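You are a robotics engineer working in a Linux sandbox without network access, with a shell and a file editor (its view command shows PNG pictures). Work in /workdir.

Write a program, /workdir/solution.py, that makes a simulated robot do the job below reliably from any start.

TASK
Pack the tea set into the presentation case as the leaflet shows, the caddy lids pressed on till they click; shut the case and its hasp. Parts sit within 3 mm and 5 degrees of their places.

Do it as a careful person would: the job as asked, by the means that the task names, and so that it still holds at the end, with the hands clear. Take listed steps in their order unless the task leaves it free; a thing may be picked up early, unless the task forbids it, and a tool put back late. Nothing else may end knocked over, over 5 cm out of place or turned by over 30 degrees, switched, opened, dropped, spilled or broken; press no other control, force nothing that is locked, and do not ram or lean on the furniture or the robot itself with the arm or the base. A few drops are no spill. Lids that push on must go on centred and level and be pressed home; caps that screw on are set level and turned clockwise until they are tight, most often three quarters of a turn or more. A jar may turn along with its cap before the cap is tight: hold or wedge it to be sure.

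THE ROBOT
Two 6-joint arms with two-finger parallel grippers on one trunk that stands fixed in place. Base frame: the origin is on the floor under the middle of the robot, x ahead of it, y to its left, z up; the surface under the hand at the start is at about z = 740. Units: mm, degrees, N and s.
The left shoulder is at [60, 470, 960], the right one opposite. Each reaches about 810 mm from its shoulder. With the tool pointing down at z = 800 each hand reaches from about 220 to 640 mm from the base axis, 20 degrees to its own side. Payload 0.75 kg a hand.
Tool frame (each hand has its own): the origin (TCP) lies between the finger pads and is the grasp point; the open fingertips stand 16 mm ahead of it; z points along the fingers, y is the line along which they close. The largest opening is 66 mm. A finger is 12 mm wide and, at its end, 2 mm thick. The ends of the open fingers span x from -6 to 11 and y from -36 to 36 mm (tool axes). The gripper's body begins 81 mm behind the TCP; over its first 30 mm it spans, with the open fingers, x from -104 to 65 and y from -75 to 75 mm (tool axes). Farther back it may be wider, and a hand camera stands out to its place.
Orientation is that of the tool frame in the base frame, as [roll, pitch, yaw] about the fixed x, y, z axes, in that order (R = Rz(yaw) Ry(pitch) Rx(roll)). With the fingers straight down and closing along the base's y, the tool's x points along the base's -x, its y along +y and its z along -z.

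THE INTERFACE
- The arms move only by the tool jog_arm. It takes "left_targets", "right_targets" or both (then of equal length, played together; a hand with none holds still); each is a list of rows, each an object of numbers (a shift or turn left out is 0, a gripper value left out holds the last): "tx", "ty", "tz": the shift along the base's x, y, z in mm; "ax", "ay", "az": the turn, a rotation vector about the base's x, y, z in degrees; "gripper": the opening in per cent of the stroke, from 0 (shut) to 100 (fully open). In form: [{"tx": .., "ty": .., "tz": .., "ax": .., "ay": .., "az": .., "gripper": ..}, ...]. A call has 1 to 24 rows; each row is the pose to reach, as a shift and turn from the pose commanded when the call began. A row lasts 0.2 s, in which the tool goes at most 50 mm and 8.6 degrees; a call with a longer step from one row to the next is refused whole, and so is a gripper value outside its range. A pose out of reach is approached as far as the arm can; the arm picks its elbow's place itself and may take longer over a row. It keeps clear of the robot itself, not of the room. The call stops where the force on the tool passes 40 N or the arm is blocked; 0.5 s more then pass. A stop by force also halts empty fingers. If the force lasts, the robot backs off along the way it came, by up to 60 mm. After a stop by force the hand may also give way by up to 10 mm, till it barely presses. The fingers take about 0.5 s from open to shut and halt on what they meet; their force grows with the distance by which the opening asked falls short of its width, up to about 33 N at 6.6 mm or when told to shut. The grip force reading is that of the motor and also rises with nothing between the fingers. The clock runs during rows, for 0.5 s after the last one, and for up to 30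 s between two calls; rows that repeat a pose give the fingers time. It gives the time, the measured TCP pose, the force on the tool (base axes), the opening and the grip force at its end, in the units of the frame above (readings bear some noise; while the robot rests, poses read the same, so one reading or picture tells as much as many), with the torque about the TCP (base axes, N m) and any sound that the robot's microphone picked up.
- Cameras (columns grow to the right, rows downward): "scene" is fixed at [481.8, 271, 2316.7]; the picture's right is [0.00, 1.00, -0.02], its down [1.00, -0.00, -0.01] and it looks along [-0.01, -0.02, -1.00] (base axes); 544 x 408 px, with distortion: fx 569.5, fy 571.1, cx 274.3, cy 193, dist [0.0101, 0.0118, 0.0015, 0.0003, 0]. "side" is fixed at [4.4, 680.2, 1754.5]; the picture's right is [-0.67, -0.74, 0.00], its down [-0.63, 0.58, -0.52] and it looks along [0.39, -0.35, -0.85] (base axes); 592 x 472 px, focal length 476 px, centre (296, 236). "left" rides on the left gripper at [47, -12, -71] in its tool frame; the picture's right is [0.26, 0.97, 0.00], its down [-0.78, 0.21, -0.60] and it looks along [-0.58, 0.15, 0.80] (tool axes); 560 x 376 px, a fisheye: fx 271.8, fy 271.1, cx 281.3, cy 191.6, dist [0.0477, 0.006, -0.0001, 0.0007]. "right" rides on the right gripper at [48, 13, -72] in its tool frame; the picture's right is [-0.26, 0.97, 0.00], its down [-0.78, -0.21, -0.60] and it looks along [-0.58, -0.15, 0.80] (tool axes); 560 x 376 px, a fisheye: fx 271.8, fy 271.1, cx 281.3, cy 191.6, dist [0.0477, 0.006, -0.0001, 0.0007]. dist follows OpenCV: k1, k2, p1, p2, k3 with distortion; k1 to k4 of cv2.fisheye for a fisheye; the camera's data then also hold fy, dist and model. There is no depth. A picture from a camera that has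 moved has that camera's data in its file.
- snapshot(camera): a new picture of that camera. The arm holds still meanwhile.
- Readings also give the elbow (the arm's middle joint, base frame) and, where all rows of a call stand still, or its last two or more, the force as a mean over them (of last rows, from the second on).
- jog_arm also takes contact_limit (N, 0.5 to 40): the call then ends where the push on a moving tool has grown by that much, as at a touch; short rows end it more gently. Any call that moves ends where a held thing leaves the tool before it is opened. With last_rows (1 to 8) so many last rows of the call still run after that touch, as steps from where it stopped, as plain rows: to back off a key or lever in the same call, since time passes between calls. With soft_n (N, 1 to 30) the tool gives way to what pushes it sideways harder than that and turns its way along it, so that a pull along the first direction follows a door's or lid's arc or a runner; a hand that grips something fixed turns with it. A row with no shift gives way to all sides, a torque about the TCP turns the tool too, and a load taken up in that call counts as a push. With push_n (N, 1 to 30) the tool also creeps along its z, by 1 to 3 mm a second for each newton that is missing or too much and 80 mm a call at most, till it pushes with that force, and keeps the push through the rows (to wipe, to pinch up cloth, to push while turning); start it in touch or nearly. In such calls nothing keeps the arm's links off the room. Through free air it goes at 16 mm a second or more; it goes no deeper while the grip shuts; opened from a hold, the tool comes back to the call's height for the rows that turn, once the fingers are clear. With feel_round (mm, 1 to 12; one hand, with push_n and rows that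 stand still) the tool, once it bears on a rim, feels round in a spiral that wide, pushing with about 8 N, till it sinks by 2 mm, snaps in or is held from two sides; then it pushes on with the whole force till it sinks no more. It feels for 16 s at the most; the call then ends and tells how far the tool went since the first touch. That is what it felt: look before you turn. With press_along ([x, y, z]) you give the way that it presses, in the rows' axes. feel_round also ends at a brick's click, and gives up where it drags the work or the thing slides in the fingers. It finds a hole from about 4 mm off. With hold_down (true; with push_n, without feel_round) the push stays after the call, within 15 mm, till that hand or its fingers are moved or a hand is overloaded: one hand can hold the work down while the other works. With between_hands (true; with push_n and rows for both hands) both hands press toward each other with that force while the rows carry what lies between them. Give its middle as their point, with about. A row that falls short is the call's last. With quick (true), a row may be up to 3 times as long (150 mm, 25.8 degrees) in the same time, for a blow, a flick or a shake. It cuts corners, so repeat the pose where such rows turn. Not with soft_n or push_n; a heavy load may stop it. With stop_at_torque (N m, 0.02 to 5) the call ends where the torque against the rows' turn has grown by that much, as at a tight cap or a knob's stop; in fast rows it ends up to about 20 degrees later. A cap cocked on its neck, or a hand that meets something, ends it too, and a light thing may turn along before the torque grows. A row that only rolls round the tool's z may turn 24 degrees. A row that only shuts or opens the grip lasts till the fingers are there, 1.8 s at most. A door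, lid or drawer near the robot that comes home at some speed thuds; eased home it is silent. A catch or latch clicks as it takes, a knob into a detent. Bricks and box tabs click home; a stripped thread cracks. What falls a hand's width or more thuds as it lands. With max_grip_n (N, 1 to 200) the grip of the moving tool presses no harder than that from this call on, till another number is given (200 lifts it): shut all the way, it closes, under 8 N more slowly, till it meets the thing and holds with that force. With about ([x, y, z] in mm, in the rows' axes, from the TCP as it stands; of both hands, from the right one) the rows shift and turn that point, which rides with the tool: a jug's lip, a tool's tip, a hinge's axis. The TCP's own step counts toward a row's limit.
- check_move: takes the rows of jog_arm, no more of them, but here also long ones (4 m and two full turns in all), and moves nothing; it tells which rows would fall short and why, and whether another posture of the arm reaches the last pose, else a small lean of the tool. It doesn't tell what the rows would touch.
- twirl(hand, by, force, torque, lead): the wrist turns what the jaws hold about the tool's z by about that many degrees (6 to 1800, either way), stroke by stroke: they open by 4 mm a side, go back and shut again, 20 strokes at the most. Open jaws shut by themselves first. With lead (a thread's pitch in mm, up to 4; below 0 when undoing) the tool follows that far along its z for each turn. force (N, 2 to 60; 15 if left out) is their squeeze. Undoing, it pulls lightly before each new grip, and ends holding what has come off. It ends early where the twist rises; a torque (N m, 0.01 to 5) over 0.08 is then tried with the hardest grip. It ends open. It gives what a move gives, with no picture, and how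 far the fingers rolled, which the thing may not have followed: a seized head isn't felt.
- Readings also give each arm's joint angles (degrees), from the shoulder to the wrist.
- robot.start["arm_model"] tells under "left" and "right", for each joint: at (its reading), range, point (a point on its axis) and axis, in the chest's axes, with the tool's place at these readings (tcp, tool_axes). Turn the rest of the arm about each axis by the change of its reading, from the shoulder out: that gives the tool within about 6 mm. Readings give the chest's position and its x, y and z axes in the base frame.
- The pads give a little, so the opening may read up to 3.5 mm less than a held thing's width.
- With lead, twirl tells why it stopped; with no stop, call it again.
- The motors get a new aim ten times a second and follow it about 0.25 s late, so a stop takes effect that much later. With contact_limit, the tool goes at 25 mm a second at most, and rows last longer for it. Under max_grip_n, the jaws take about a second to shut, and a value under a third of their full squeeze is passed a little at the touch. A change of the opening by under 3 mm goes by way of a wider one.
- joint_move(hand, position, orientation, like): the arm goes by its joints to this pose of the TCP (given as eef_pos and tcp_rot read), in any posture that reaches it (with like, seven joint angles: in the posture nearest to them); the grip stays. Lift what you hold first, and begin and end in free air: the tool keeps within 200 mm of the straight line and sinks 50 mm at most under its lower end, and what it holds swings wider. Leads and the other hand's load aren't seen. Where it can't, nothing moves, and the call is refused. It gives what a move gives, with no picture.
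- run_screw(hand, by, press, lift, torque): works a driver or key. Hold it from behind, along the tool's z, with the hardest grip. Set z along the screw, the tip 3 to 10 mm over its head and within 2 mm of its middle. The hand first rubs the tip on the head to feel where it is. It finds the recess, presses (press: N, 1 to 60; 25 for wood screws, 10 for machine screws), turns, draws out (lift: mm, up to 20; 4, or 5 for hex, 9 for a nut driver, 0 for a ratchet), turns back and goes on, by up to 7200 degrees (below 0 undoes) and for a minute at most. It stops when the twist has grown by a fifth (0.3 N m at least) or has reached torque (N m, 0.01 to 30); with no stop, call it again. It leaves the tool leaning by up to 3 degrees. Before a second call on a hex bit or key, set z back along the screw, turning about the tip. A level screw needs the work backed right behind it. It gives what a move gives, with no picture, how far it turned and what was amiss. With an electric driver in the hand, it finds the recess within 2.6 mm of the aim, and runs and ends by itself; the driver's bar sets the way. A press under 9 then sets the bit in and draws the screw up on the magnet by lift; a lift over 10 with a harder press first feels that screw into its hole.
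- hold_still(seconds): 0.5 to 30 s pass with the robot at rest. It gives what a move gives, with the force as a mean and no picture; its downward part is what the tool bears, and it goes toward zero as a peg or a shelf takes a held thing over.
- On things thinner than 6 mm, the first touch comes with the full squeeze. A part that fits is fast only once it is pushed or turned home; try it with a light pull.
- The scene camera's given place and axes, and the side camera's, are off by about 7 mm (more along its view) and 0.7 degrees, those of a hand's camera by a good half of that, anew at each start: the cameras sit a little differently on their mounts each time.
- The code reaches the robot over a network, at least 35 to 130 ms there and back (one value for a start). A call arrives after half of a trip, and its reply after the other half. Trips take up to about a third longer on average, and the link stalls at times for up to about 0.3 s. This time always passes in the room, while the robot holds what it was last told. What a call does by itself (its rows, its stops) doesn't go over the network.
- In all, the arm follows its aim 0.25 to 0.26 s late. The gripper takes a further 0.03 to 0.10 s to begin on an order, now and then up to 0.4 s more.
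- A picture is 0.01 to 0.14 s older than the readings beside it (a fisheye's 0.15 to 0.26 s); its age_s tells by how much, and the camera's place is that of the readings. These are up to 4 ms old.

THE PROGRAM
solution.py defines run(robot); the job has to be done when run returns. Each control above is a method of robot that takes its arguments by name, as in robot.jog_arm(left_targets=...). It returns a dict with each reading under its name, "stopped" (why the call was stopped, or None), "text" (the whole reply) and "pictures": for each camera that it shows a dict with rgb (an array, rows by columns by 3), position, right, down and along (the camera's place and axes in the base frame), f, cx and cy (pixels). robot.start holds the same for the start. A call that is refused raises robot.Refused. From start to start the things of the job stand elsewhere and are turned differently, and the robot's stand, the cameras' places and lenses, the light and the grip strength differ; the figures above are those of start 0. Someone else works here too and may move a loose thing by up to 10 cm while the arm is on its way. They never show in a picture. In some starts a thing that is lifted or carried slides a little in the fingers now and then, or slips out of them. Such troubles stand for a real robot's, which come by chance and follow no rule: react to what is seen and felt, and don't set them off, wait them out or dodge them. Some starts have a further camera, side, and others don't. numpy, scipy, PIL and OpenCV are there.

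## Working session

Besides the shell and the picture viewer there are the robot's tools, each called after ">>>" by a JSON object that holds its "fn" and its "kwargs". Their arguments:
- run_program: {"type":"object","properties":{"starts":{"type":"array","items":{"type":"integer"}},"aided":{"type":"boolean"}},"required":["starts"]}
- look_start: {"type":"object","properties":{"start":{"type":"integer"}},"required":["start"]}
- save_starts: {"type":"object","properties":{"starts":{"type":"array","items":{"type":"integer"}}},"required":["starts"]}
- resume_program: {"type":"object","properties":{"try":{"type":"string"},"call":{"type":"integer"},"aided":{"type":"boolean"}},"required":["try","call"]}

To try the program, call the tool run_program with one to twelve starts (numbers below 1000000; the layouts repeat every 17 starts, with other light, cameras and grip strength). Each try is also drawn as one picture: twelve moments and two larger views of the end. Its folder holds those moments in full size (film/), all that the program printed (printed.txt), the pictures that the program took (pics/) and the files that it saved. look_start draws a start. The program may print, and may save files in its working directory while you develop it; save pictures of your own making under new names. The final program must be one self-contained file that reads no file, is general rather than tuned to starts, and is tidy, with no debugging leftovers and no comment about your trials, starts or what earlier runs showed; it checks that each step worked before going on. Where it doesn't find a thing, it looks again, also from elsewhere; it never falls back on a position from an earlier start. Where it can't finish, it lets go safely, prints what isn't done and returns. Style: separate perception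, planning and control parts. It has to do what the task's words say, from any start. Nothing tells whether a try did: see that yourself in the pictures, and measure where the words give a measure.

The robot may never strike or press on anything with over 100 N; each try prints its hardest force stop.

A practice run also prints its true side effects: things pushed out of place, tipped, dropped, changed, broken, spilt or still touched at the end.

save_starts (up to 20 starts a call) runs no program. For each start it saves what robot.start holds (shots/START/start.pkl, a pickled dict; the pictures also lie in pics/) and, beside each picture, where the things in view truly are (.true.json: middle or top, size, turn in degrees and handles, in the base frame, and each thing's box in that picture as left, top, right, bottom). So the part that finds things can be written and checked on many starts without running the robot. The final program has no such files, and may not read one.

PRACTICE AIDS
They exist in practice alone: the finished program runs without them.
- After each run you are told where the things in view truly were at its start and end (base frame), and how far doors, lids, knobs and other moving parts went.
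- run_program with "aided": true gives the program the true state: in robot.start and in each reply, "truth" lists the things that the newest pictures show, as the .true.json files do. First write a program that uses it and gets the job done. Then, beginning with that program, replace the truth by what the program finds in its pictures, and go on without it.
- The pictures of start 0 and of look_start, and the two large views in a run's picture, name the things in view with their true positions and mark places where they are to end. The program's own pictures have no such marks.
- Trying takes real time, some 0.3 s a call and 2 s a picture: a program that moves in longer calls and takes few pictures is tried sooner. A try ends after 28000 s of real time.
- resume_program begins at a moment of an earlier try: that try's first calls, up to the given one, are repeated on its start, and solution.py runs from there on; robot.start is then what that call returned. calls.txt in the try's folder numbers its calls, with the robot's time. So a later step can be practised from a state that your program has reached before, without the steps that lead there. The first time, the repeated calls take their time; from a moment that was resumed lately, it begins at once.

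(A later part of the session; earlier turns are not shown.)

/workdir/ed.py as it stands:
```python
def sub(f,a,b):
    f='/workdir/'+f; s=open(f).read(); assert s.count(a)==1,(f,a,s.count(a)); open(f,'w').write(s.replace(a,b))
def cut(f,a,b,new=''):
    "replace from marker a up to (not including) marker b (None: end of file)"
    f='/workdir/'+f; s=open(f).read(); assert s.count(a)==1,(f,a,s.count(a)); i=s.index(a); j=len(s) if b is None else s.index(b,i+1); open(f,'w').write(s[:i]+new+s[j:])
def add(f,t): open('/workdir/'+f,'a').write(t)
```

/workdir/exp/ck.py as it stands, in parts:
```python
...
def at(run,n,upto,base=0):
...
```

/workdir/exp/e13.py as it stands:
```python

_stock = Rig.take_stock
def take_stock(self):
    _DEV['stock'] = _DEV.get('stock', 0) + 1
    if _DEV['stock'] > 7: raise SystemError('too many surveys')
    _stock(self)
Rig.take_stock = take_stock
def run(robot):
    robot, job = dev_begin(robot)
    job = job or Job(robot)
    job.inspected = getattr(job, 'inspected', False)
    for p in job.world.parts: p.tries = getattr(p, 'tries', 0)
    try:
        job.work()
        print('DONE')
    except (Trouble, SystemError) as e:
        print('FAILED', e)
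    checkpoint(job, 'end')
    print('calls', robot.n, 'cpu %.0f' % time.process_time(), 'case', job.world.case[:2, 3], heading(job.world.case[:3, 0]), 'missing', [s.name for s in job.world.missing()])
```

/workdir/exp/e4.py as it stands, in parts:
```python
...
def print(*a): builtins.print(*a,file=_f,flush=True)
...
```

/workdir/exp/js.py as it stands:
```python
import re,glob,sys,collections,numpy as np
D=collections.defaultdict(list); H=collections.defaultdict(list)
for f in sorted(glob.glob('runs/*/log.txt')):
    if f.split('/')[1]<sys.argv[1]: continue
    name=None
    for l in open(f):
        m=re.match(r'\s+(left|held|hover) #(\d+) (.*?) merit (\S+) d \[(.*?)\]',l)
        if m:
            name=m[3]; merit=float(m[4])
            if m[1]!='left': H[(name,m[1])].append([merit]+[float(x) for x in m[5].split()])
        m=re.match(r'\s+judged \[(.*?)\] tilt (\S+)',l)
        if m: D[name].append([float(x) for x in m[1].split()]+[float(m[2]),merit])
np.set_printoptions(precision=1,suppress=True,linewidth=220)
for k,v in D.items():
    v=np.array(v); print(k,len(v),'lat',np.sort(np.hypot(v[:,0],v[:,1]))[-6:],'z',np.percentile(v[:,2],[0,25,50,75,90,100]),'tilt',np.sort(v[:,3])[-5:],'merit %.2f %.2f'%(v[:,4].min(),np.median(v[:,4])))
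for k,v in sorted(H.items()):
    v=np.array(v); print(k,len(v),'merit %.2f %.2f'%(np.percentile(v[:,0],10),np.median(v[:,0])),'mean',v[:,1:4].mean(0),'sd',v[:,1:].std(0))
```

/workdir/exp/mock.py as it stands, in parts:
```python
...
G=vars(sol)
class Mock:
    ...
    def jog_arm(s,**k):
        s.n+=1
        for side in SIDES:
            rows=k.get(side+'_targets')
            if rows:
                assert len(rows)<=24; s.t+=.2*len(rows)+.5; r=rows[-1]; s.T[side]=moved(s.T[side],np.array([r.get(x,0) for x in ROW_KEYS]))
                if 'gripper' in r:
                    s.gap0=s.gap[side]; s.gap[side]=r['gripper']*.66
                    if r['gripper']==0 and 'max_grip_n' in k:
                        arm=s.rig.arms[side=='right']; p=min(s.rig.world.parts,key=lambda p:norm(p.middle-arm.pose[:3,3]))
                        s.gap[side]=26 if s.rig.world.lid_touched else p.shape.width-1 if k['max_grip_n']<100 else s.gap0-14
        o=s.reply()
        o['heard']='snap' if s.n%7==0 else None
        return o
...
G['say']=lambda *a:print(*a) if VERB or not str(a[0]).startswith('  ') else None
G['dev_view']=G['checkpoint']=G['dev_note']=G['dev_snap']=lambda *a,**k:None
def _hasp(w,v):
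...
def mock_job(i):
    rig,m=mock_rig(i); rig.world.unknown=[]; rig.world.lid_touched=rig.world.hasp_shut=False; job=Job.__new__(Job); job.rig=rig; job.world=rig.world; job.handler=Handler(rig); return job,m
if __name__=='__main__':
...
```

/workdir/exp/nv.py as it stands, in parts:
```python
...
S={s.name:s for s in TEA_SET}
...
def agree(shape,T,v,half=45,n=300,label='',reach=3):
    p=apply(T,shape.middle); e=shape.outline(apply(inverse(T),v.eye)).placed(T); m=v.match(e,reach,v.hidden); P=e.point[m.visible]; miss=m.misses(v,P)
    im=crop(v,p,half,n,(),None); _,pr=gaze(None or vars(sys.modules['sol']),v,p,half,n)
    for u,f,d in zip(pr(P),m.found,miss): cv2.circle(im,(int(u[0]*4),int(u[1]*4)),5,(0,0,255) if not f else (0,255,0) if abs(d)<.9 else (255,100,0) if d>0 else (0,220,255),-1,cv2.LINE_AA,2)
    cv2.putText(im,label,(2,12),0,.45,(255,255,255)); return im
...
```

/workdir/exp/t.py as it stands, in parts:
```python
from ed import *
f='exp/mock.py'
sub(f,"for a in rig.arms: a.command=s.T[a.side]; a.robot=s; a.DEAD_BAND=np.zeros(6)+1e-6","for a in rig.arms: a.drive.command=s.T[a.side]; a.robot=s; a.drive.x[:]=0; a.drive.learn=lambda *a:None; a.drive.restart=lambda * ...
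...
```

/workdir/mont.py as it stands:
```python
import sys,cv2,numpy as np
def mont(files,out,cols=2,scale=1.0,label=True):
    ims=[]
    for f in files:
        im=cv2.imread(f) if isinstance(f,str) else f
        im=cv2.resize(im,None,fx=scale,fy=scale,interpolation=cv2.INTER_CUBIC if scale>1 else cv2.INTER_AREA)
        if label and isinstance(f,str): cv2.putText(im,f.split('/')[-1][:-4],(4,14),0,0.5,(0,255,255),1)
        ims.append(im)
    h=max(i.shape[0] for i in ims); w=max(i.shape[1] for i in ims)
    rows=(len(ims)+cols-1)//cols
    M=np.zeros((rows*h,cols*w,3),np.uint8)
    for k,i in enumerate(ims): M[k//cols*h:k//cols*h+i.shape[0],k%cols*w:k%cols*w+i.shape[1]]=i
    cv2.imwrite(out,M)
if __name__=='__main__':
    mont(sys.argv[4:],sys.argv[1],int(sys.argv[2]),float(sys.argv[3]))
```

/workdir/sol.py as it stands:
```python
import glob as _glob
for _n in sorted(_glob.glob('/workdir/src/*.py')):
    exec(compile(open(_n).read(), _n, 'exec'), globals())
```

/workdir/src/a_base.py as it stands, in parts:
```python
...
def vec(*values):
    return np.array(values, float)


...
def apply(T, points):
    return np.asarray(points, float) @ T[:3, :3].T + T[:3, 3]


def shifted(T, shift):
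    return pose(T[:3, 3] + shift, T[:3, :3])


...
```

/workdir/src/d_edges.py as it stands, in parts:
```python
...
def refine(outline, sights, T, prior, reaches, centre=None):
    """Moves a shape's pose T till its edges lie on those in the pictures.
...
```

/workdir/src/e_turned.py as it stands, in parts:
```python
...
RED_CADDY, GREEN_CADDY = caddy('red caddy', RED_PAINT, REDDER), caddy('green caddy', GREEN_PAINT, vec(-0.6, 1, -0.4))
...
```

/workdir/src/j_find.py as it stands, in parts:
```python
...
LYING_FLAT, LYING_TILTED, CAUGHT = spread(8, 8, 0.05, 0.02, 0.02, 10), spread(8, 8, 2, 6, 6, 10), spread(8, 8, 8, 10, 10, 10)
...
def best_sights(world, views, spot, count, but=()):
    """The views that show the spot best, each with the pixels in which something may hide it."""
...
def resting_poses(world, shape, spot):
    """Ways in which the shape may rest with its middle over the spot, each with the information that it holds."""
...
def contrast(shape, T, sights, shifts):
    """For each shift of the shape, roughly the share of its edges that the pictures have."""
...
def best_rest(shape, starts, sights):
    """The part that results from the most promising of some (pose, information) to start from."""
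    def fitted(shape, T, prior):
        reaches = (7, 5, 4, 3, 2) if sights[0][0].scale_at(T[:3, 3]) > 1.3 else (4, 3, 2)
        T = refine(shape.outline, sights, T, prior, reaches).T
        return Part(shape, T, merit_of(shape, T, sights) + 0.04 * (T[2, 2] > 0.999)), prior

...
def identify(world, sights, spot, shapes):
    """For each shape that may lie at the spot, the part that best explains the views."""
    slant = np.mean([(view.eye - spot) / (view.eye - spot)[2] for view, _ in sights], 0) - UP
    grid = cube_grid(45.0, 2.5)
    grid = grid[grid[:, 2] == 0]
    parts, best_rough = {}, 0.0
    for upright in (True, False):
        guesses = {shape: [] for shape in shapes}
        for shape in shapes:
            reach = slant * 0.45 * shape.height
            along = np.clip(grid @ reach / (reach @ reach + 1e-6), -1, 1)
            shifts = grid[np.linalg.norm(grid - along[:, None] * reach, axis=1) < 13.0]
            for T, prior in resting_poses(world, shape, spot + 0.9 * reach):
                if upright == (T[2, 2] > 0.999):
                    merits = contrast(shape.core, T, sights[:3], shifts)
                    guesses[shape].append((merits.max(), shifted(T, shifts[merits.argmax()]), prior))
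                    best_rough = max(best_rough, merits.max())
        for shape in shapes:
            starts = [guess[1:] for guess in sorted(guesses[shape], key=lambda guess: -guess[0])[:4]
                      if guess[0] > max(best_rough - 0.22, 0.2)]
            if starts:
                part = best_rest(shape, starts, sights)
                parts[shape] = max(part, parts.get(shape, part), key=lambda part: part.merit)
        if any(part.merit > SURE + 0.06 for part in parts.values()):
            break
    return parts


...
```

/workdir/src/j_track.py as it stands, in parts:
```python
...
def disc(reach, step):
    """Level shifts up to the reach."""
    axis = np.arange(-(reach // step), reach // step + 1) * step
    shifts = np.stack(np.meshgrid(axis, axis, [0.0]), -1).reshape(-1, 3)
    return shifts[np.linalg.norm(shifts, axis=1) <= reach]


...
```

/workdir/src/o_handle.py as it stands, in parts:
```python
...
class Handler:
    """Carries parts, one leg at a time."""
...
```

```bash
cd /workdir && cat > exp/t9.py <<'E'
from ck import *
from nv import agree
from mont import mont
import time
job,views,top=at('023_start9',422,472); W=job.world
spot=vec(522,-149,786.8); S=best_sights(W,views[:13],spot,4); print([v.n for v,_ in S]); sh=GREEN_CADDY
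grid=disc(20,2.5); R=[]
for T,prior in resting_poses(W,sh,spot):
    m=contrast(sh,T,S[:3],grid); R.append((m.max(),shifted(T,grid[m.argmax()]),prior))
R.sort(key=lambda r:-r[0]); best=None
for m,T,prior in R[:14]:
    p=best_rest(sh,[(T,prior)],S); q=best_rest(sh,[(p.T,prior)],S); print('%.2f'%m,apply(T,sh.middle),T[:3,2],'-> %.2f'%p.merit,p.middle,'%.0f'%p.tilt,'-> %.2f'%q.merit,q.middle,'%.0f'%q.tilt)
    if best is None or q.merit>best.merit: best=q
mont([agree(sh,best.T,v,50,400) for v,_ in S],'v/a.png',4,1)
E
./py exp/t9.py
```

```text
[451, 449]
0.65 [ 524.5 -161.5  805.2] [-0.2 -0.2  1. ] -> 0.42 [ 524.7 -159.4  801.4] 18 -> 0.52 [ 524.  -157.6  797.6] 19
0.64 [ 522.  -159.   815.3] [-0.  -0.5  0.9] -> 0.45 [ 523.2 -158.2  809.7] 28 -> 0.52 [ 523.  -156.8  805.4] 28
0.63 [ 519.5 -161.5  805.2] [-0.  -0.3  1. ] -> 0.39 [ 520.5 -161.1  802.9] 16 -> 0.37 [ 520.2 -160.9  803.3] 14
0.63 [ 524.5 -159.   797.2] [-0.3  0.   1. ] -> 0.46 [ 524.1 -158.   795.9] 14 -> 0.53 [ 523.9 -157.8  794.6] 13
0.63 [ 522.  -164.   813.2] [-0.  -0.3  1. ] -> 0.41 [ 523.1 -163.   810.4] 18 -> 0.42 [ 523.3 -162.9  810.3] 18
0.63 [ 524.5 -154.   789.2] [-0.3  0.   1. ] -> 0.49 [ 525.2 -154.   788.7] 15 -> 0.48 [ 525.1 -153.9  788.4] 15
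0.61 [ 524.5 -164.   805.2] [-0.3  0.   1. ] -> 0.48 [ 525.7 -161.6  796. ] 18 -> 0.49 [ 526.  -161.5  795.7] 19
0.61 [ 524.5 -156.5  797.2] [-0.2 -0.2  1. ] -> 0.47 [ 523.6 -156.9  796.9] 18 -> 0.52 [ 523.4 -157.1  797.6] 18
0.61 [ 519.5 -154.   807.3] [-0.  -0.5  0.9] -> 0.46 [ 520.2 -151.8  800.5] 33 -> 0.52 [ 520.9 -151.5  799.1] 33
0.60 [ 519.5 -161.5  800.8] [0. 0. 1.] -> 0.52 [ 519.9 -161.2  796.2] 1 -> 0.53 [ 520.3 -161.1  794.9] 1
0.60 [ 524.5 -156.5  789.2] [-0.  -0.3  1. ] -> 0.50 [ 522.4 -157.5  795.8] 15 -> 0.53 [ 522.2 -157.2  797. ] 16
0.59 [ 517.  -156.5  797.2] [ 0.2 -0.2  1. ] -> 0.45 [ 516.6 -156.8  795.6] 16 -> 0.47 [ 516.6 -156.6  795.7] 17
0.58 [ 517.  -161.5  805.2] [ 0.2 -0.2  1. ] -> 0.42 [ 516.8 -159.3  799.6] 17 -> 0.45 [ 516.1 -158.   796.3] 17
0.58 [ 522.  -161.5  813.2] [-0.2 -0.2  1. ] -> 0.39 [ 521.6 -159.3  807.4] 16 -> 0.42 [ 521.7 -158.2  802.2] 16
```

```bash
cd /workdir && sed -i 's/S=best_sights(W,views\[:13\],spot,4);/S=[(v,W.hidden_at(v,spot)) for v in sorted([v for v in views if v.shows(spot[None])[0]],key=lambda v:norm(v.eye-spot))[:4]];/' exp/t9.py && ./py exp/t9.py
```

```text
[457, 463, 459, 461]
0.68 [ 524.5 -156.5  799.3] [-0.4 -0.4  0.9] -> 0.44 [ 524.8 -155.2  798.1] 31 -> 0.47 [ 524.7 -154.3  798.2] 31
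0.66 [ 522.  -154.   799.3] [-0.  -0.5  0.9] -> 0.48 [ 521.8 -153.6  798.4] 29 -> 0.61 [ 522.3 -153.8  798.2] 28
0.64 [ 524.5 -156.5  807.3] [-0.4 -0.4  0.9] -> 0.44 [ 524.8 -157.3  802.8] 28 -> 0.44 [ 524.5 -157.2  802.8] 27
0.63 [ 522.  -161.5  805.2] [-0.2 -0.2  1. ] -> 0.36 [ 522.2 -161.2  803.2] 16 -> 0.43 [ 522.  -160.   802.6] 18
0.63 [ 522.  -156.5  797.2] [-0.2 -0.2  1. ] -> 0.47 [ 522.8 -156.6  796.6] 17 -> 0.48 [ 522.7 -155.7  797. ] 19
0.63 [ 522.  -164.   797.2] [-0.2  0.2  1. ] -> 0.35 [ 522.6 -164.2  796.2] 14 -> 0.35 [ 522.4 -164.1  796. ] 13
0.63 [ 527.  -154.   791.3] [-0.  -0.5  0.9] -> 0.39 [ 526.1 -154.6  794.1] 28 -> 0.43 [ 525.  -154.7  795.4] 27
0.62 [ 524.5 -161.5  797.2] [-0.3  0.   1. ] -> 0.42 [ 524.1 -161.1  795.6] 14 -> 0.43 [ 524.1 -160.9  795.1] 14
0.61 [ 532.  -161.5  806.3] [-0.8  0.   0.6] -> 0.29 [ 532.9 -161.8  804.4] 51 -> 0.31 [ 533.3 -161.7  803.1] 52
0.61 [ 524.5 -159.   815.3] [0.  0.5 0.9] -> 0.31 [ 523.9 -158.9  814.7] 31 -> 0.28 [ 523.7 -159.1  814.7] 33
0.60 [ 522.  -159.   805.2] [-0.3  0.   1. ] -> 0.30 [ 522.1 -159.   803.2] 14 -> 0.30 [ 522.1 -158.9  802.7] 14
0.59 [ 527.  -161.5  799.3] [-0.5  0.   0.9] -> 0.34 [ 528.6 -161.6  798.4] 30 -> 0.35 [ 529.2 -161.4  798.6] 32
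0.59 [ 519.5 -159.   813.2] [-0.2 -0.2  1. ] -> 0.36 [ 520.8 -158.8  808.8] 16 -> 0.41 [ 521.3 -158.7  806.2] 17
0.59 [ 529.5 -156.5  814.3] [0.5 0.5 0.6] -> 0.29 [ 531.3 -156.8  813.4] 48 -> 0.30 [ 531.8 -157.   813.5] 49
```

View /workdir/v/a.png

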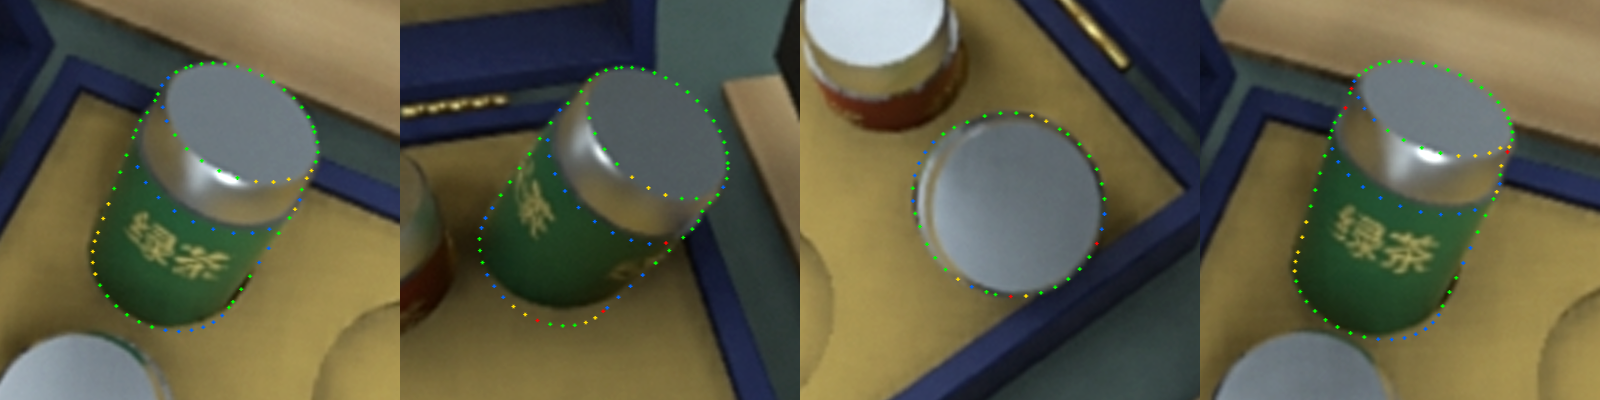

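```bash
cd /workdir && cat > /tmp/p5.py <<'E'
from ed import *
f='src/j_find.py'
sub(f,"        T = refine(shape.outline, sights, T, prior, reaches).T\n","        T = refine(shape.outline, sights, T, prior, (12, 9, 9, 7, 5) * (prior is CAUGHT) + reaches).T\n")
sub(f,"key=lambda guess: -guess[0])[:4]","key=lambda guess: -guess[0])[:4 + len(guesses[shape]) // 20]")
sub('exp/mock.py',"G['dev_view']=G['checkpoint']","G['dev_trouble']=lambda e:(print('!!',e),isinstance(e,Trouble) or __import__('traceback').print_exc())\nG['dev_view']=G['checkpoint']")
sub('exp/mock.py',"job.handler=Handler(rig); return","job.handler=Handler(rig); job.inspected=False; return")
sub('exp/mock.py',"o['heard']='snap' if s.n%7==0 else None","o['heard']='snap' if s.n%2==0 else None")
E
./py /tmp/p5.py; ./py exp/t9.py | head -4; (timeout 550 ./py exp/mock.py 14 2>&1 | tail -32)
```

```text
[457, 463, 459, 461]
0.68 [ 524.5 -156.5  799.3] [-0.4 -0.4  0.9] -> 0.70 [ 522.7 -153.9  798.4] 28 -> 0.71 [ 522.7 -153.9  798.4] 28
0.66 [ 522.  -154.   799.3] [-0.  -0.5  0.9] -> 0.71 [ 522.7 -153.9  798.4] 28 -> 0.70 [ 522.7 -153.9  798.5] 28
0.64 [ 524.5 -156.5  807.3] [-0.4 -0.4  0.9] -> 0.70 [ 522.7 -153.9  798.4] 28 -> 0.69 [ 522.7 -153.9  798.4] 28
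===== 14 [494.49 -31.94] [456. -26.]
 leg teapot left risk 1.12 lean 10 tilt 0 final
 leg pitcher left risk 0.79 lean 0 tilt 0 [280.  18. 740.]
 leg pitcher right risk 0.43 lean 20 tilt 0 final
 leg infuser left risk 0.38 lean 20 tilt 0 final
 leg sieve left risk 0.88 lean 40 tilt 0 final
 leg teapot lid left risk 0.38 lean 20 tilt 0 final
 leg red caddy left risk 0.69 lean 0 tilt 0 [280.  18. 740.]
 leg red caddy right risk 0.34 lean 10 tilt 0 final
 leg green caddy left risk 0.64 lean 0 tilt 0 [280.  18. 740.]
 leg green caddy right risk 0.28 lean 0 tilt 0 final
 leg red lid left risk 0.70 lean 0 tilt 0 [280.  18. 740.]
 leg red lid right risk 0.32 lean 10 tilt 0 final
 leg green lid left risk 0.72 lean 0 tilt 0 [280.  18. 740.]
 leg green lid right risk 0.36 lean 10 tilt 0 final
 leg saucer 1 left risk 0.25 lean 0 tilt 0 final
 leg saucer 2 right risk 0.46 lean 10 tilt 0 final
 leg saucer 3 right risk 0.21 lean 0 tilt 0 final
 leg saucer 4 right risk 0.19 lean 11 tilt 11 final
 leg cup 1 right risk 0.66 lean 30 tilt 0 final
 leg cup 2 right risk 0.31 lean 10 tilt 0 final
 leg cup 3 right risk 1.00 lean 17 tilt 63 [ 432.   -270.    751.79]
 leg cup 3 right risk 0.17 lean 0 tilt 0 final
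 leg cup 4 right risk 0.52 lean 35 tilt 65 final
 leg scoop right risk 0.38 lean 0 tilt 0 final
 lid right lean 80 40
 hasp right lean 42
calls 402 cpu 51
```

```bash
cd /workdir && ./build exp/rec.py exp/wrap.py exp/e13.py
```

```text
3386 solution.py
```

>>> {"fn": "run_program", "kwargs": {"starts": [0,1,2,3,7,9], "aided": true}}

```text
start 0: the program ran to its end; ended at 1322 s after 707 calls; force stops 0; side effects: none; picture: runs/025_start0/film.png
truly, at the start (base frame, mm): presentation case middle [495.0, 180.0, 762.0], turned -9.0 degrees; teapot middle [343.0, 543.0, 773.0], turned -90.0 degrees; infuser middle [256.0, 389.0, 757.0], turned 88.0 degrees; teapot lid middle [622.0, 674.0, 752.0], turned -16.0 degrees; pitcher middle [424.0, 557.0, 773.0], turned -70.0 degrees; tea sieve middle [494.0, 405.0, 757.0], turned 65.0 degrees; red caddy middle [580.0, 601.0, 777.0], turned -177.0 degrees; green caddy middle [595.0, 396.0, 777.0], turned -166.0 degrees; bamboo saucer middle [328.0, -13.0, 754.0], turned -47.0 degrees; flowered cup middle [619.0, 2.0, 757.0], turned 177.0 degrees; bamboo saucer middle [395.0, -332.0, 747.0], turned -3.0 degrees; flowered cup middle [570.0, -162.0, 765.0], turned -88.0 degrees; bamboo saucer middle [430.0, -61.0, 755.0], turned -90.0 degrees; flowered cup middle [401.0, -224.0, 765.0], turned -98.0 degrees; bamboo saucer middle [381.0, -142.0, 755.0], turned -2.0 degrees; flowered cup middle [684.0, -176.0, 757.0], turned -161.0 degrees
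truly, at the end (base frame, mm): presentation case middle [463.0, 183.0, 762.0], turned -86.0 degrees; teapot middle [512.0, 276.0, 774.0], turned -87.0 degrees; infuser middle [512.0, 274.0, 785.0], turned -43.0 degrees; teapot lid middle [511.0, 274.0, 808.0], turned 21.0 degrees; pitcher middle [518.0, 175.0, 777.0], turned -169.0 degrees; tea sieve middle [518.0, 175.0, 801.0], turned -142.0 degrees; red caddy middle [524.0, 113.0, 781.0], turned 104.0 degrees; green caddy middle [527.0, 61.0, 781.0], turned -159.0 degrees; bamboo saucer middle [433.0, 291.0, 779.0], turned -16.0 degrees; bamboo saucer middle [448.0, 70.0, 779.0], turned 110.0 degrees; flowered cup middle [441.0, 217.0, 793.0], turned -15.0 degrees; bamboo saucer middle [439.0, 217.0, 779.0], turned 102.0 degrees; flowered cup middle [443.0, 144.0, 793.0], turned -43.0 degrees; bamboo saucer middle [443.0, 143.0, 779.0], turned -59.0 degrees; flowered cup middle [450.0, 70.0, 793.0], turned -138.0 degrees; bamboo scoop middle [392.0, 178.0, 782.0], turned 94.0 degrees
turning the case toward the robot: the green caddy is not where it was
turning the case toward the robot: the right arm was held up on its way
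DONE
calls 707 cpu 166 case [471.3 179.1] -87.01138008380755 missing []

start 1: the program ran to its end; ended at 945 s after 510 calls; force stops 0; side effects: none; picture: runs/025_start1/film.png
truly, at the start (base frame, mm): presentation case middle [555.0, 80.0, 762.0], turned -13.0 degrees; teapot middle [444.0, 445.0, 773.0], turned -3.0 degrees; infuser middle [291.0, 316.0, 764.0], turned 53.0 degrees; teapot lid middle [568.0, 570.0, 752.0], turned 3.0 degrees; pitcher middle [555.0, 394.0, 773.0], turned 172.0 degrees; tea sieve middle [466.0, 360.0, 757.0], turned -124.0 degrees; red caddy middle [581.0, 461.0, 777.0], turned 5.0 degrees; green caddy middle [390.0, 310.0, 777.0], turned 172.0 degrees; bamboo saucer middle [280.0, -289.0, 752.0], turned -88.0 degrees; flowered cup middle [463.0, -98.0, 760.0], turned 158.0 degrees; bamboo saucer middle [429.0, -257.0, 755.0], turned 161.0 degrees; flowered cup middle [615.0, -284.0, 765.0], turned -9.0 degrees; bamboo saucer middle [309.0, 145.0, 747.0], turned -135.0 degrees; flowered cup middle [711.0, -183.0, 757.0], turned -163.0 degrees; bamboo saucer middle [383.0, -342.0, 755.0], turned -178.0 degrees; flowered cup middle [407.0, -441.0, 757.0], turned 106.0 degrees
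truly, at the end (base frame, mm): presentation case middle [469.0, 39.0, 762.0], turned -90.0 degrees; teapot middle [525.0, 129.0, 774.0], turned -90.0 degrees; infuser middle [526.0, 129.0, 785.0], turned -51.0 degrees; teapot lid middle [526.0, 128.0, 808.0], turned 176.0 degrees; pitcher middle [525.0, 27.0, 777.0], turned 113.0 degrees; tea sieve middle [525.0, 27.0, 801.0], turned -108.0 degrees; red caddy middle [525.0, -34.0, 781.0], turned -36.0 degrees; green caddy middle [525.0, -85.0, 781.0], turned 6.0 degrees; bamboo saucer middle [447.0, 2.0, 779.0], turned 140.0 degrees; flowered cup middle [451.0, 150.0, 793.0], turned 7.0 degrees; bamboo saucer middle [448.0, 76.0, 779.0], turned 140.0 degrees; flowered cup middle [447.0, 2.0, 793.0], turned 28.0 degrees; bamboo saucer middle [450.0, 151.0, 779.0], turned -114.0 degrees; flowered cup middle [448.0, 76.0, 793.0], turned -169.0 degrees; bamboo saucer middle [448.0, -72.0, 779.0], turned -163.0 degrees; flowered cup middle [447.0, -72.0, 793.0], turned 152.0 degrees
DONE
calls 510 cpu 104 case [470.2  38.8] -90.18629281993474 missing []

start 2: the program ran to its end; ended at 1230 s after 687 calls; force stops 0; side effects: none; picture: runs/025_start2/film.png
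truly, at the start (base frame, mm): presentation case middle [589.0, 69.0, 762.0], turned 10.0 degrees; teapot middle [468.0, 587.0, 765.0], turned -178.0 degrees; infuser middle [483.0, 262.0, 764.0], turned 94.0 degrees; teapot lid middle [292.0, 313.0, 760.0], turned -73.0 degrees; pitcher middle [331.0, 576.0, 765.0], turned -131.0 degrees; tea sieve middle [322.0, 172.0, 749.0], turned 132.0 degrees; red caddy middle [584.0, 303.0, 777.0], turned -26.0 degrees; green caddy middle [293.0, 380.0, 777.0], turned 95.0 degrees; bamboo saucer middle [551.0, -339.0, 755.0], turned 54.0 degrees; flowered cup middle [335.0, -46.0, 757.0], turned -35.0 degrees; bamboo saucer middle [296.0, -313.0, 755.0], turned 132.0 degrees; flowered cup middle [529.0, -445.0, 757.0], turned -9.0 degrees; bamboo saucer middle [514.0, -177.0, 755.0], turned 8.0 degrees; flowered cup middle [330.0, -222.0, 765.0], turned -14.0 degrees; bamboo saucer middle [447.0, -333.0, 755.0], turned 143.0 degrees; flowered cup middle [714.0, -213.0, 757.0], turned 158.0 degrees
truly, at the end (base frame, mm): presentation case middle [461.0, 55.0, 762.0], turned -91.0 degrees; teapot middle [519.0, 145.0, 774.0], turned -92.0 degrees; infuser middle [521.0, 145.0, 785.0], turned 120.0 degrees; teapot lid middle [521.0, 144.0, 808.0], turned -166.0 degrees; pitcher middle [517.0, 43.0, 777.0], turned 95.0 degrees; tea sieve middle [516.0, 42.0, 801.0], turned 75.0 degrees; red caddy middle [516.0, -20.0, 781.0], turned 128.0 degrees; green caddy middle [513.0, -72.0, 781.0], turned -80.0 degrees; bamboo saucer middle [439.0, -55.0, 779.0], turned 73.0 degrees; flowered cup middle [442.0, 167.0, 793.0], turned -18.0 degrees; bamboo saucer middle [438.0, 19.0, 779.0], turned 75.0 degrees; flowered cup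 middle [438.0, -56.0, 793.0], turned 37.0 degrees; flowered cup middle [440.0, 94.0, 793.0], turned -19.0 degrees; bamboo saucer middle [441.0, 93.0, 779.0], turned -150.0 degrees; bamboo scoop middle [390.0, 56.0, 782.0], turned -91.0 degrees; red caddy lid middle [516.0, -20.0, 805.0], turned 108.0 degrees
packing the cup 1: the cup is not where it was
packing the scoop: the scoop has slipped out of the fingers
packing the scoop: the scoop has slipped out of the fingers
DONE
calls 687 cpu 142 case [478.2  56.3] -91.3475768920026 missing []

start 3: the program ran to its end; ended at 1060 s after 592 calls; force stops 0; side effects: none; picture: runs/025_start3/film.png
truly, at the start (base frame, mm): presentation case middle [521.0, 20.0, 762.0], turned -90.0 degrees; teapot middle [356.0, 286.0, 773.0], turned -147.0 degrees; infuser middle [598.0, 255.0, 764.0], turned 56.0 degrees; teapot lid middle [506.0, 322.0, 760.0], turned -47.0 degrees; pitcher middle [406.0, 383.0, 773.0], turned 7.0 degrees; tea sieve middle [598.0, 532.0, 749.0], turned 171.0 degrees; red caddy middle [586.0, 393.0, 777.0], turned 163.0 degrees; green caddy middle [318.0, 392.0, 769.0], turned 156.0 degrees; bamboo saucer middle [512.0, -291.0, 755.0], turned -178.0 degrees; flowered cup middle [348.0, -109.0, 757.0], turned 157.0 degrees; bamboo saucer middle [379.0, -334.0, 755.0], turned 75.0 degrees; flowered cup middle [765.0, -260.0, 757.0], turned 16.0 degrees; bamboo saucer middle [527.0, -199.0, 755.0], turned -45.0 degrees; flowered cup middle [312.0, -240.0, 759.0], turned -35.0 degrees; bamboo saucer middle [638.0, -409.0, 755.0], turned 30.0 degrees; flowered cup middle [535.0, -456.0, 759.0], turned 0.0 degrees
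truly, at the end (base frame, mm): presentation case middle [463.0, 5.0, 762.0], turned -91.0 degrees; teapot middle [520.0, 97.0, 774.0], turned -92.0 degrees; infuser middle [521.0, 94.0, 785.0], turned 135.0 degrees; teapot lid middle [520.0, 94.0, 808.0], turned 154.0 degrees; pitcher middle [519.0, -9.0, 777.0], turned -73.0 degrees; tea sieve middle [518.0, -9.0, 801.0], turned 96.0 degrees; red caddy middle [519.0, -68.0, 781.0], turned 154.0 degrees; green caddy middle [518.0, -120.0, 781.0], turned 171.0 degrees; bamboo saucer middle [443.0, 42.0, 779.0], turned -167.0 degrees; flowered cup middle [443.0, 116.0, 793.0], turned 94.0 degrees; bamboo saucer middle [441.0, -30.0, 779.0], turned 89.0 degrees; flowered cup middle [441.0, -31.0, 793.0], turned -41.0 degrees; bamboo saucer middle [443.0, 117.0, 779.0], turned -128.0 degrees; flowered cup middle [443.0, 42.0, 793.0], turned -175.0 degrees; bamboo saucer middle [441.0, -106.0, 779.0], turned 57.0 degrees; flowered cup middle [441.0, -105.0, 793.0], turned -124.0 degrees
packing the green caddy: the green caddy is not where it was
DONE
calls 592 cpu 122 case [469.9   6.3] -90.48717030416448 missing []

start 7: the program ran to its end; ended at 966 s after 537 calls; force stops 0; side effects: none; picture: runs/025_start7/film.png
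truly, at the start (base frame, mm): presentation case middle [551.0, 23.0, 762.0], turned 21.0 degrees; teapot middle [312.0, 347.0, 773.0], turned -179.0 degrees; infuser middle [295.0, 175.0, 759.0], turned 28.0 degrees; teapot lid middle [301.0, 115.0, 752.0], turned 34.0 degrees; pitcher middle [333.0, 489.0, 769.0], turned 39.0 degrees; tea sieve middle [587.0, 526.0, 749.0], turned -126.0 degrees; red caddy middle [468.0, 358.0, 777.0], turned -55.0 degrees; green caddy middle [537.0, 277.0, 777.0], turned 105.0 degrees; bamboo saucer middle [294.0, -20.0, 747.0], turned -131.0 degrees; flowered cup middle [441.0, -273.0, 765.0], turned 95.0 degrees; bamboo saucer middle [432.0, -180.0, 755.0], turned -5.0 degrees; flowered cup middle [270.0, -354.0, 760.0], turned -131.0 degrees; bamboo saucer middle [716.0, -321.0, 747.0], turned -174.0 degrees; flowered cup middle [531.0, -303.0, 765.0], turned 88.0 degrees; bamboo saucer middle [372.0, -436.0, 754.0], turned 165.0 degrees; flowered cup middle [325.0, -229.0, 765.0], turned -146.0 degrees
truly, at the end (base frame, mm): presentation case middle [468.0, 12.0, 762.0], turned -91.0 degrees; teapot middle [525.0, 104.0, 774.0], turned -92.0 degrees; infuser middle [524.0, 102.0, 785.0], turned -175.0 degrees; teapot lid middle [524.0, 101.0, 808.0], turned -80.0 degrees; pitcher middle [523.0, 0.0, 777.0], turned -96.0 degrees; tea sieve middle [522.0, 0.0, 801.0], turned -171.0 degrees; red caddy middle [524.0, -61.0, 781.0], turned -136.0 degrees; green caddy middle [523.0, -114.0, 781.0], turned 99.0 degrees; bamboo saucer middle [448.0, 123.0, 779.0], turned -113.0 degrees; flowered cup middle [448.0, 50.0, 793.0], turned 72.0 degrees; bamboo saucer middle [447.0, 50.0, 779.0], turned 21.0 degrees; flowered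 cup middle [446.0, -99.0, 793.0], turned 102.0 degrees; flowered cup middle [447.0, -25.0, 793.0], turned 122.0 degrees; bamboo saucer middle [444.0, -100.0, 779.0], turned -146.0 degrees; flowered cup middle [447.0, 123.0, 793.0], turned -101.0 degrees; bamboo scoop middle [396.0, 14.0, 782.0], turned 89.0 degrees
DONE
calls 537 cpu 126 case [469.8  18.4] -90.49242896079066 missing []

start 9: the program ran to its end; ended at 852 s after 479 calls; force stops 0; side effects: none; picture: runs/025_start9/film.png
truly, at the start (base frame, mm): presentation case middle [471.0, -30.0, 762.0], turned -90.0 degrees; teapot middle [570.0, 477.0, 765.0], turned -144.0 degrees; infuser middle [443.0, 200.0, 764.0], turned -156.0 degrees; teapot lid middle [275.0, 170.0, 756.0], turned -84.0 degrees; pitcher middle [359.0, 422.0, 773.0], turned 174.0 degrees; tea sieve middle [445.0, 327.0, 757.0], turned 31.0 degrees; red caddy middle [550.0, 279.0, 777.0], turned -43.0 degrees; green caddy middle [595.0, 372.0, 777.0], turned -44.0 degrees; bamboo saucer middle [299.0, 91.0, 747.0], turned -158.0 degrees; flowered cup middle [391.0, -499.0, 760.0], turned -42.0 degrees; bamboo saucer middle [334.0, -276.0, 755.0], turned 95.0 degrees; flowered cup middle [305.0, -141.0, 757.0], turned 135.0 degrees; bamboo saucer middle [283.0, -349.0, 753.0], turned 85.0 degrees; flowered cup middle [540.0, -321.0, 765.0], turned -151.0 degrees; bamboo saucer middle [383.0, -378.0, 755.0], turned 16.0 degrees; flowered cup middle [491.0, -526.0, 757.0], turned -1.0 degrees
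truly, at the end (base frame, mm): presentation case middle [466.0, -29.0, 762.0], turned -91.0 degrees; teapot middle [524.0, 60.0, 774.0], turned -91.0 degrees; infuser middle [523.0, 60.0, 785.0], turned 43.0 degrees; teapot lid middle [523.0, 61.0, 808.0], turned 47.0 degrees; pitcher middle [521.0, -40.0, 777.0], turned -167.0 degrees; tea sieve middle [522.0, -41.0, 801.0], turned 43.0 degrees; red caddy middle [521.0, -102.0, 781.0], turned -70.0 degrees; green caddy middle [520.0, -153.0, 781.0], turned -55.0 degrees; bamboo saucer middle [447.0, 82.0, 779.0], turned -143.0 degrees; flowered cup middle [441.0, -66.0, 793.0], turned 164.0 degrees; flowered cup middle [448.0, 81.0, 793.0], turned 165.0 degrees; bamboo saucer middle [444.0, -139.0, 779.0], turned 172.0 degrees; flowered cup middle [445.0, 10.0, 793.0], turned -114.0 degrees; flowered cup middle [444.0, -138.0, 793.0], turned 56.0 degrees; bamboo scoop middle [393.0, -26.0, 782.0], turned -91.0 degrees; red caddy lid middle [521.0, -102.0, 805.0], turned -56.0 degrees
DONE
calls 479 cpu 102 case [463.8 -27.5] -90.59089442625513 missing []
```

```bash
cd /workdir && ./py exp/js.py 025 | head -13; for r in runs/025_*; do echo == $r; grep -c "above" $r/log.txt; grep "trouble\|inspected\|wedged" $r/log.txt | cut -c1-90 | tr '\n' ';' | sed 's/   inspected//g'; echo; done
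```

```text
teapot 6 lat [0.5 0.6 1.5 1.5 1.6 1.7] z [-0.6 -0.2 -0.1 -0.   0.1  0.1] tilt [0.5 0.6 0.8 0.9 1.1] merit 0.74 0.80
pitcher 6 lat [0.8 1.1 1.3 1.5 1.9 2.9] z [0.9 1.  1.1 1.3 1.4 1.5] tilt [0.2 0.2 0.3 0.3 1.1] merit 0.84 0.85
infuser 6 lat [0.4 0.5 0.6 0.7 1.7 1.9] z [0.1 0.3 0.6 0.7 0.9 1.1] tilt [0.5 0.7 0.8 0.8 1.2] merit 0.74 0.79
sieve 7 lat [1.3 1.4 1.5 1.6 1.7 3.1] z [-1.6 -1.3 -1.2 -1.1 -1.  -1. ] tilt [0.2 0.3 0.6 1.  2.7] merit 0.56 0.78
teapot lid 6 lat [0.2 0.4 0.9 1.4 1.6 2.6] z [1.  1.8 2.  2.3 2.6 2.9] tilt [1.6 1.7 1.8 2.6 3.3] merit 0.68 0.73
red caddy 6 lat [0.6 1.  1.5 1.8 1.9 2.5] z [-1.3 -0.8 -0.6 -0.3 -0.2 -0.2] tilt [0.5 0.7 0.7 0.9 1.2] merit 0.64 0.70
green caddy 6 lat [0.3 0.7 0.7 0.9 1.1 1.3] z [-1.9 -1.8 -1.5 -0.9 -0.3  0.2] tilt [0.9 1.2 1.4 2.1 2.8] merit 0.63 0.66
saucer 25 lat [1.5 1.5 1.5 1.6 2.1 2.3] z [-1.9 -0.6 -0.3  0.   2.2  4.2] tilt [2.2 2.5 2.7 2.9 3.1] merit 0.71 0.76
cup 28 lat [1.8 1.9 2.6 2.8 2.9 3. ] z [-0.9 -0.1  0.1  0.4  0.5  0.7] tilt [1.2 1.2 1.2 1.3 7.1] merit 0.74 0.82
scoop 60 lat [2.4 2.4 2.5 2.5 2.8 3.3] z [-2.4 -0.7 -0.2  0.5  1.5  1.7] tilt [2.1 2.3 2.4 2.6 3. ] merit 0.85 0.89
('cup', 'held') 64 merit 0.69 0.74 mean [0.2 0.2 0.1] sd [0.6 0.6 0.8 0.9 0.7 0.1]
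('cup', 'hover') 37 merit 0.70 0.77 mean [-0.   0.3  0.3] sd [2.4 1.1 0.4 0.5 0.4 2.8]
('green caddy', 'held') 17 merit 0.73 0.78 mean [ 0.1 -0.1  0.1] sd [0.5 0.6 0.3 0.6 0.6 0.1]
== runs/025_start0
29
!! trouble: the green caddy is not where it was ;!! trouble: the right arm was held up on its way ; sieve merit 0.66 1; teapot lid merit 0.60 2; red lid merit 0.75 2; green lid merit 0.67 2; cup 1 merit 0.74 2; cup 2 merit 0.77 2; cup 3 merit 0.77 2; cup 4 merit 0.74 2; scoop merit 0.92 2;
== runs/025_start1
24
 sieve merit 0.74 2; teapot lid merit 0.66 2; red lid merit 0.68 2; green lid merit 0.77 2; cup 1 merit 0.76 2; cup 2 merit 0.83 2; cup 3 merit 0.82 2; cup 4 merit 0.75 2; scoop merit 0.92 2;
== runs/025_start2
28
!! trouble: the cup is not where it was ;!! trouble: the scoop has slipped out of the fingers ;!! trouble: the scoop has slipped out of the fingers ; sieve merit 0.65 2; teapot lid merit 0.64 2; red lid merit 0.69 2; green lid merit 0.69 2; cup 1 merit 0.75 2; cup 2 merit 0.78 2; cup 3 merit 0.74 2; cup 4 merit 0.83 1; scoop merit 0.92 2;
== runs/025_start3
25
!! trouble: the green caddy is not where it was ; sieve merit 0.66 2; teapot lid merit 0.66 2; red lid merit 0.67 2; green lid merit 0.72 2; cup 1 merit 0.73 2; cup 2 merit 0.77 2; cup 3 merit 0.74 2; cup 4 merit 0.76 2; scoop merit 0.91 2;
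== runs/025_start7
26
 sieve merit 0.62 2; teapot lid merit 0.67 2; red lid merit 0.68 2; green lid merit 0.71 2; cup 1 merit 0.75 2; cup 2 merit 0.75 2; cup 3 merit 0.76 2; cup 4 merit 0.75 2; scoop merit 0.88 2;
== runs/025_start9
22
 sieve merit 0.69 2; teapot lid merit 0.64 2; red lid merit 0.65 2; green lid merit 0.69 2; cup 1 merit 0.69 2; cup 2 merit 0.72 2; cup 3 merit 0.78 2; cup 4 merit 0.80 2; scoop merit 0.92 2;
```

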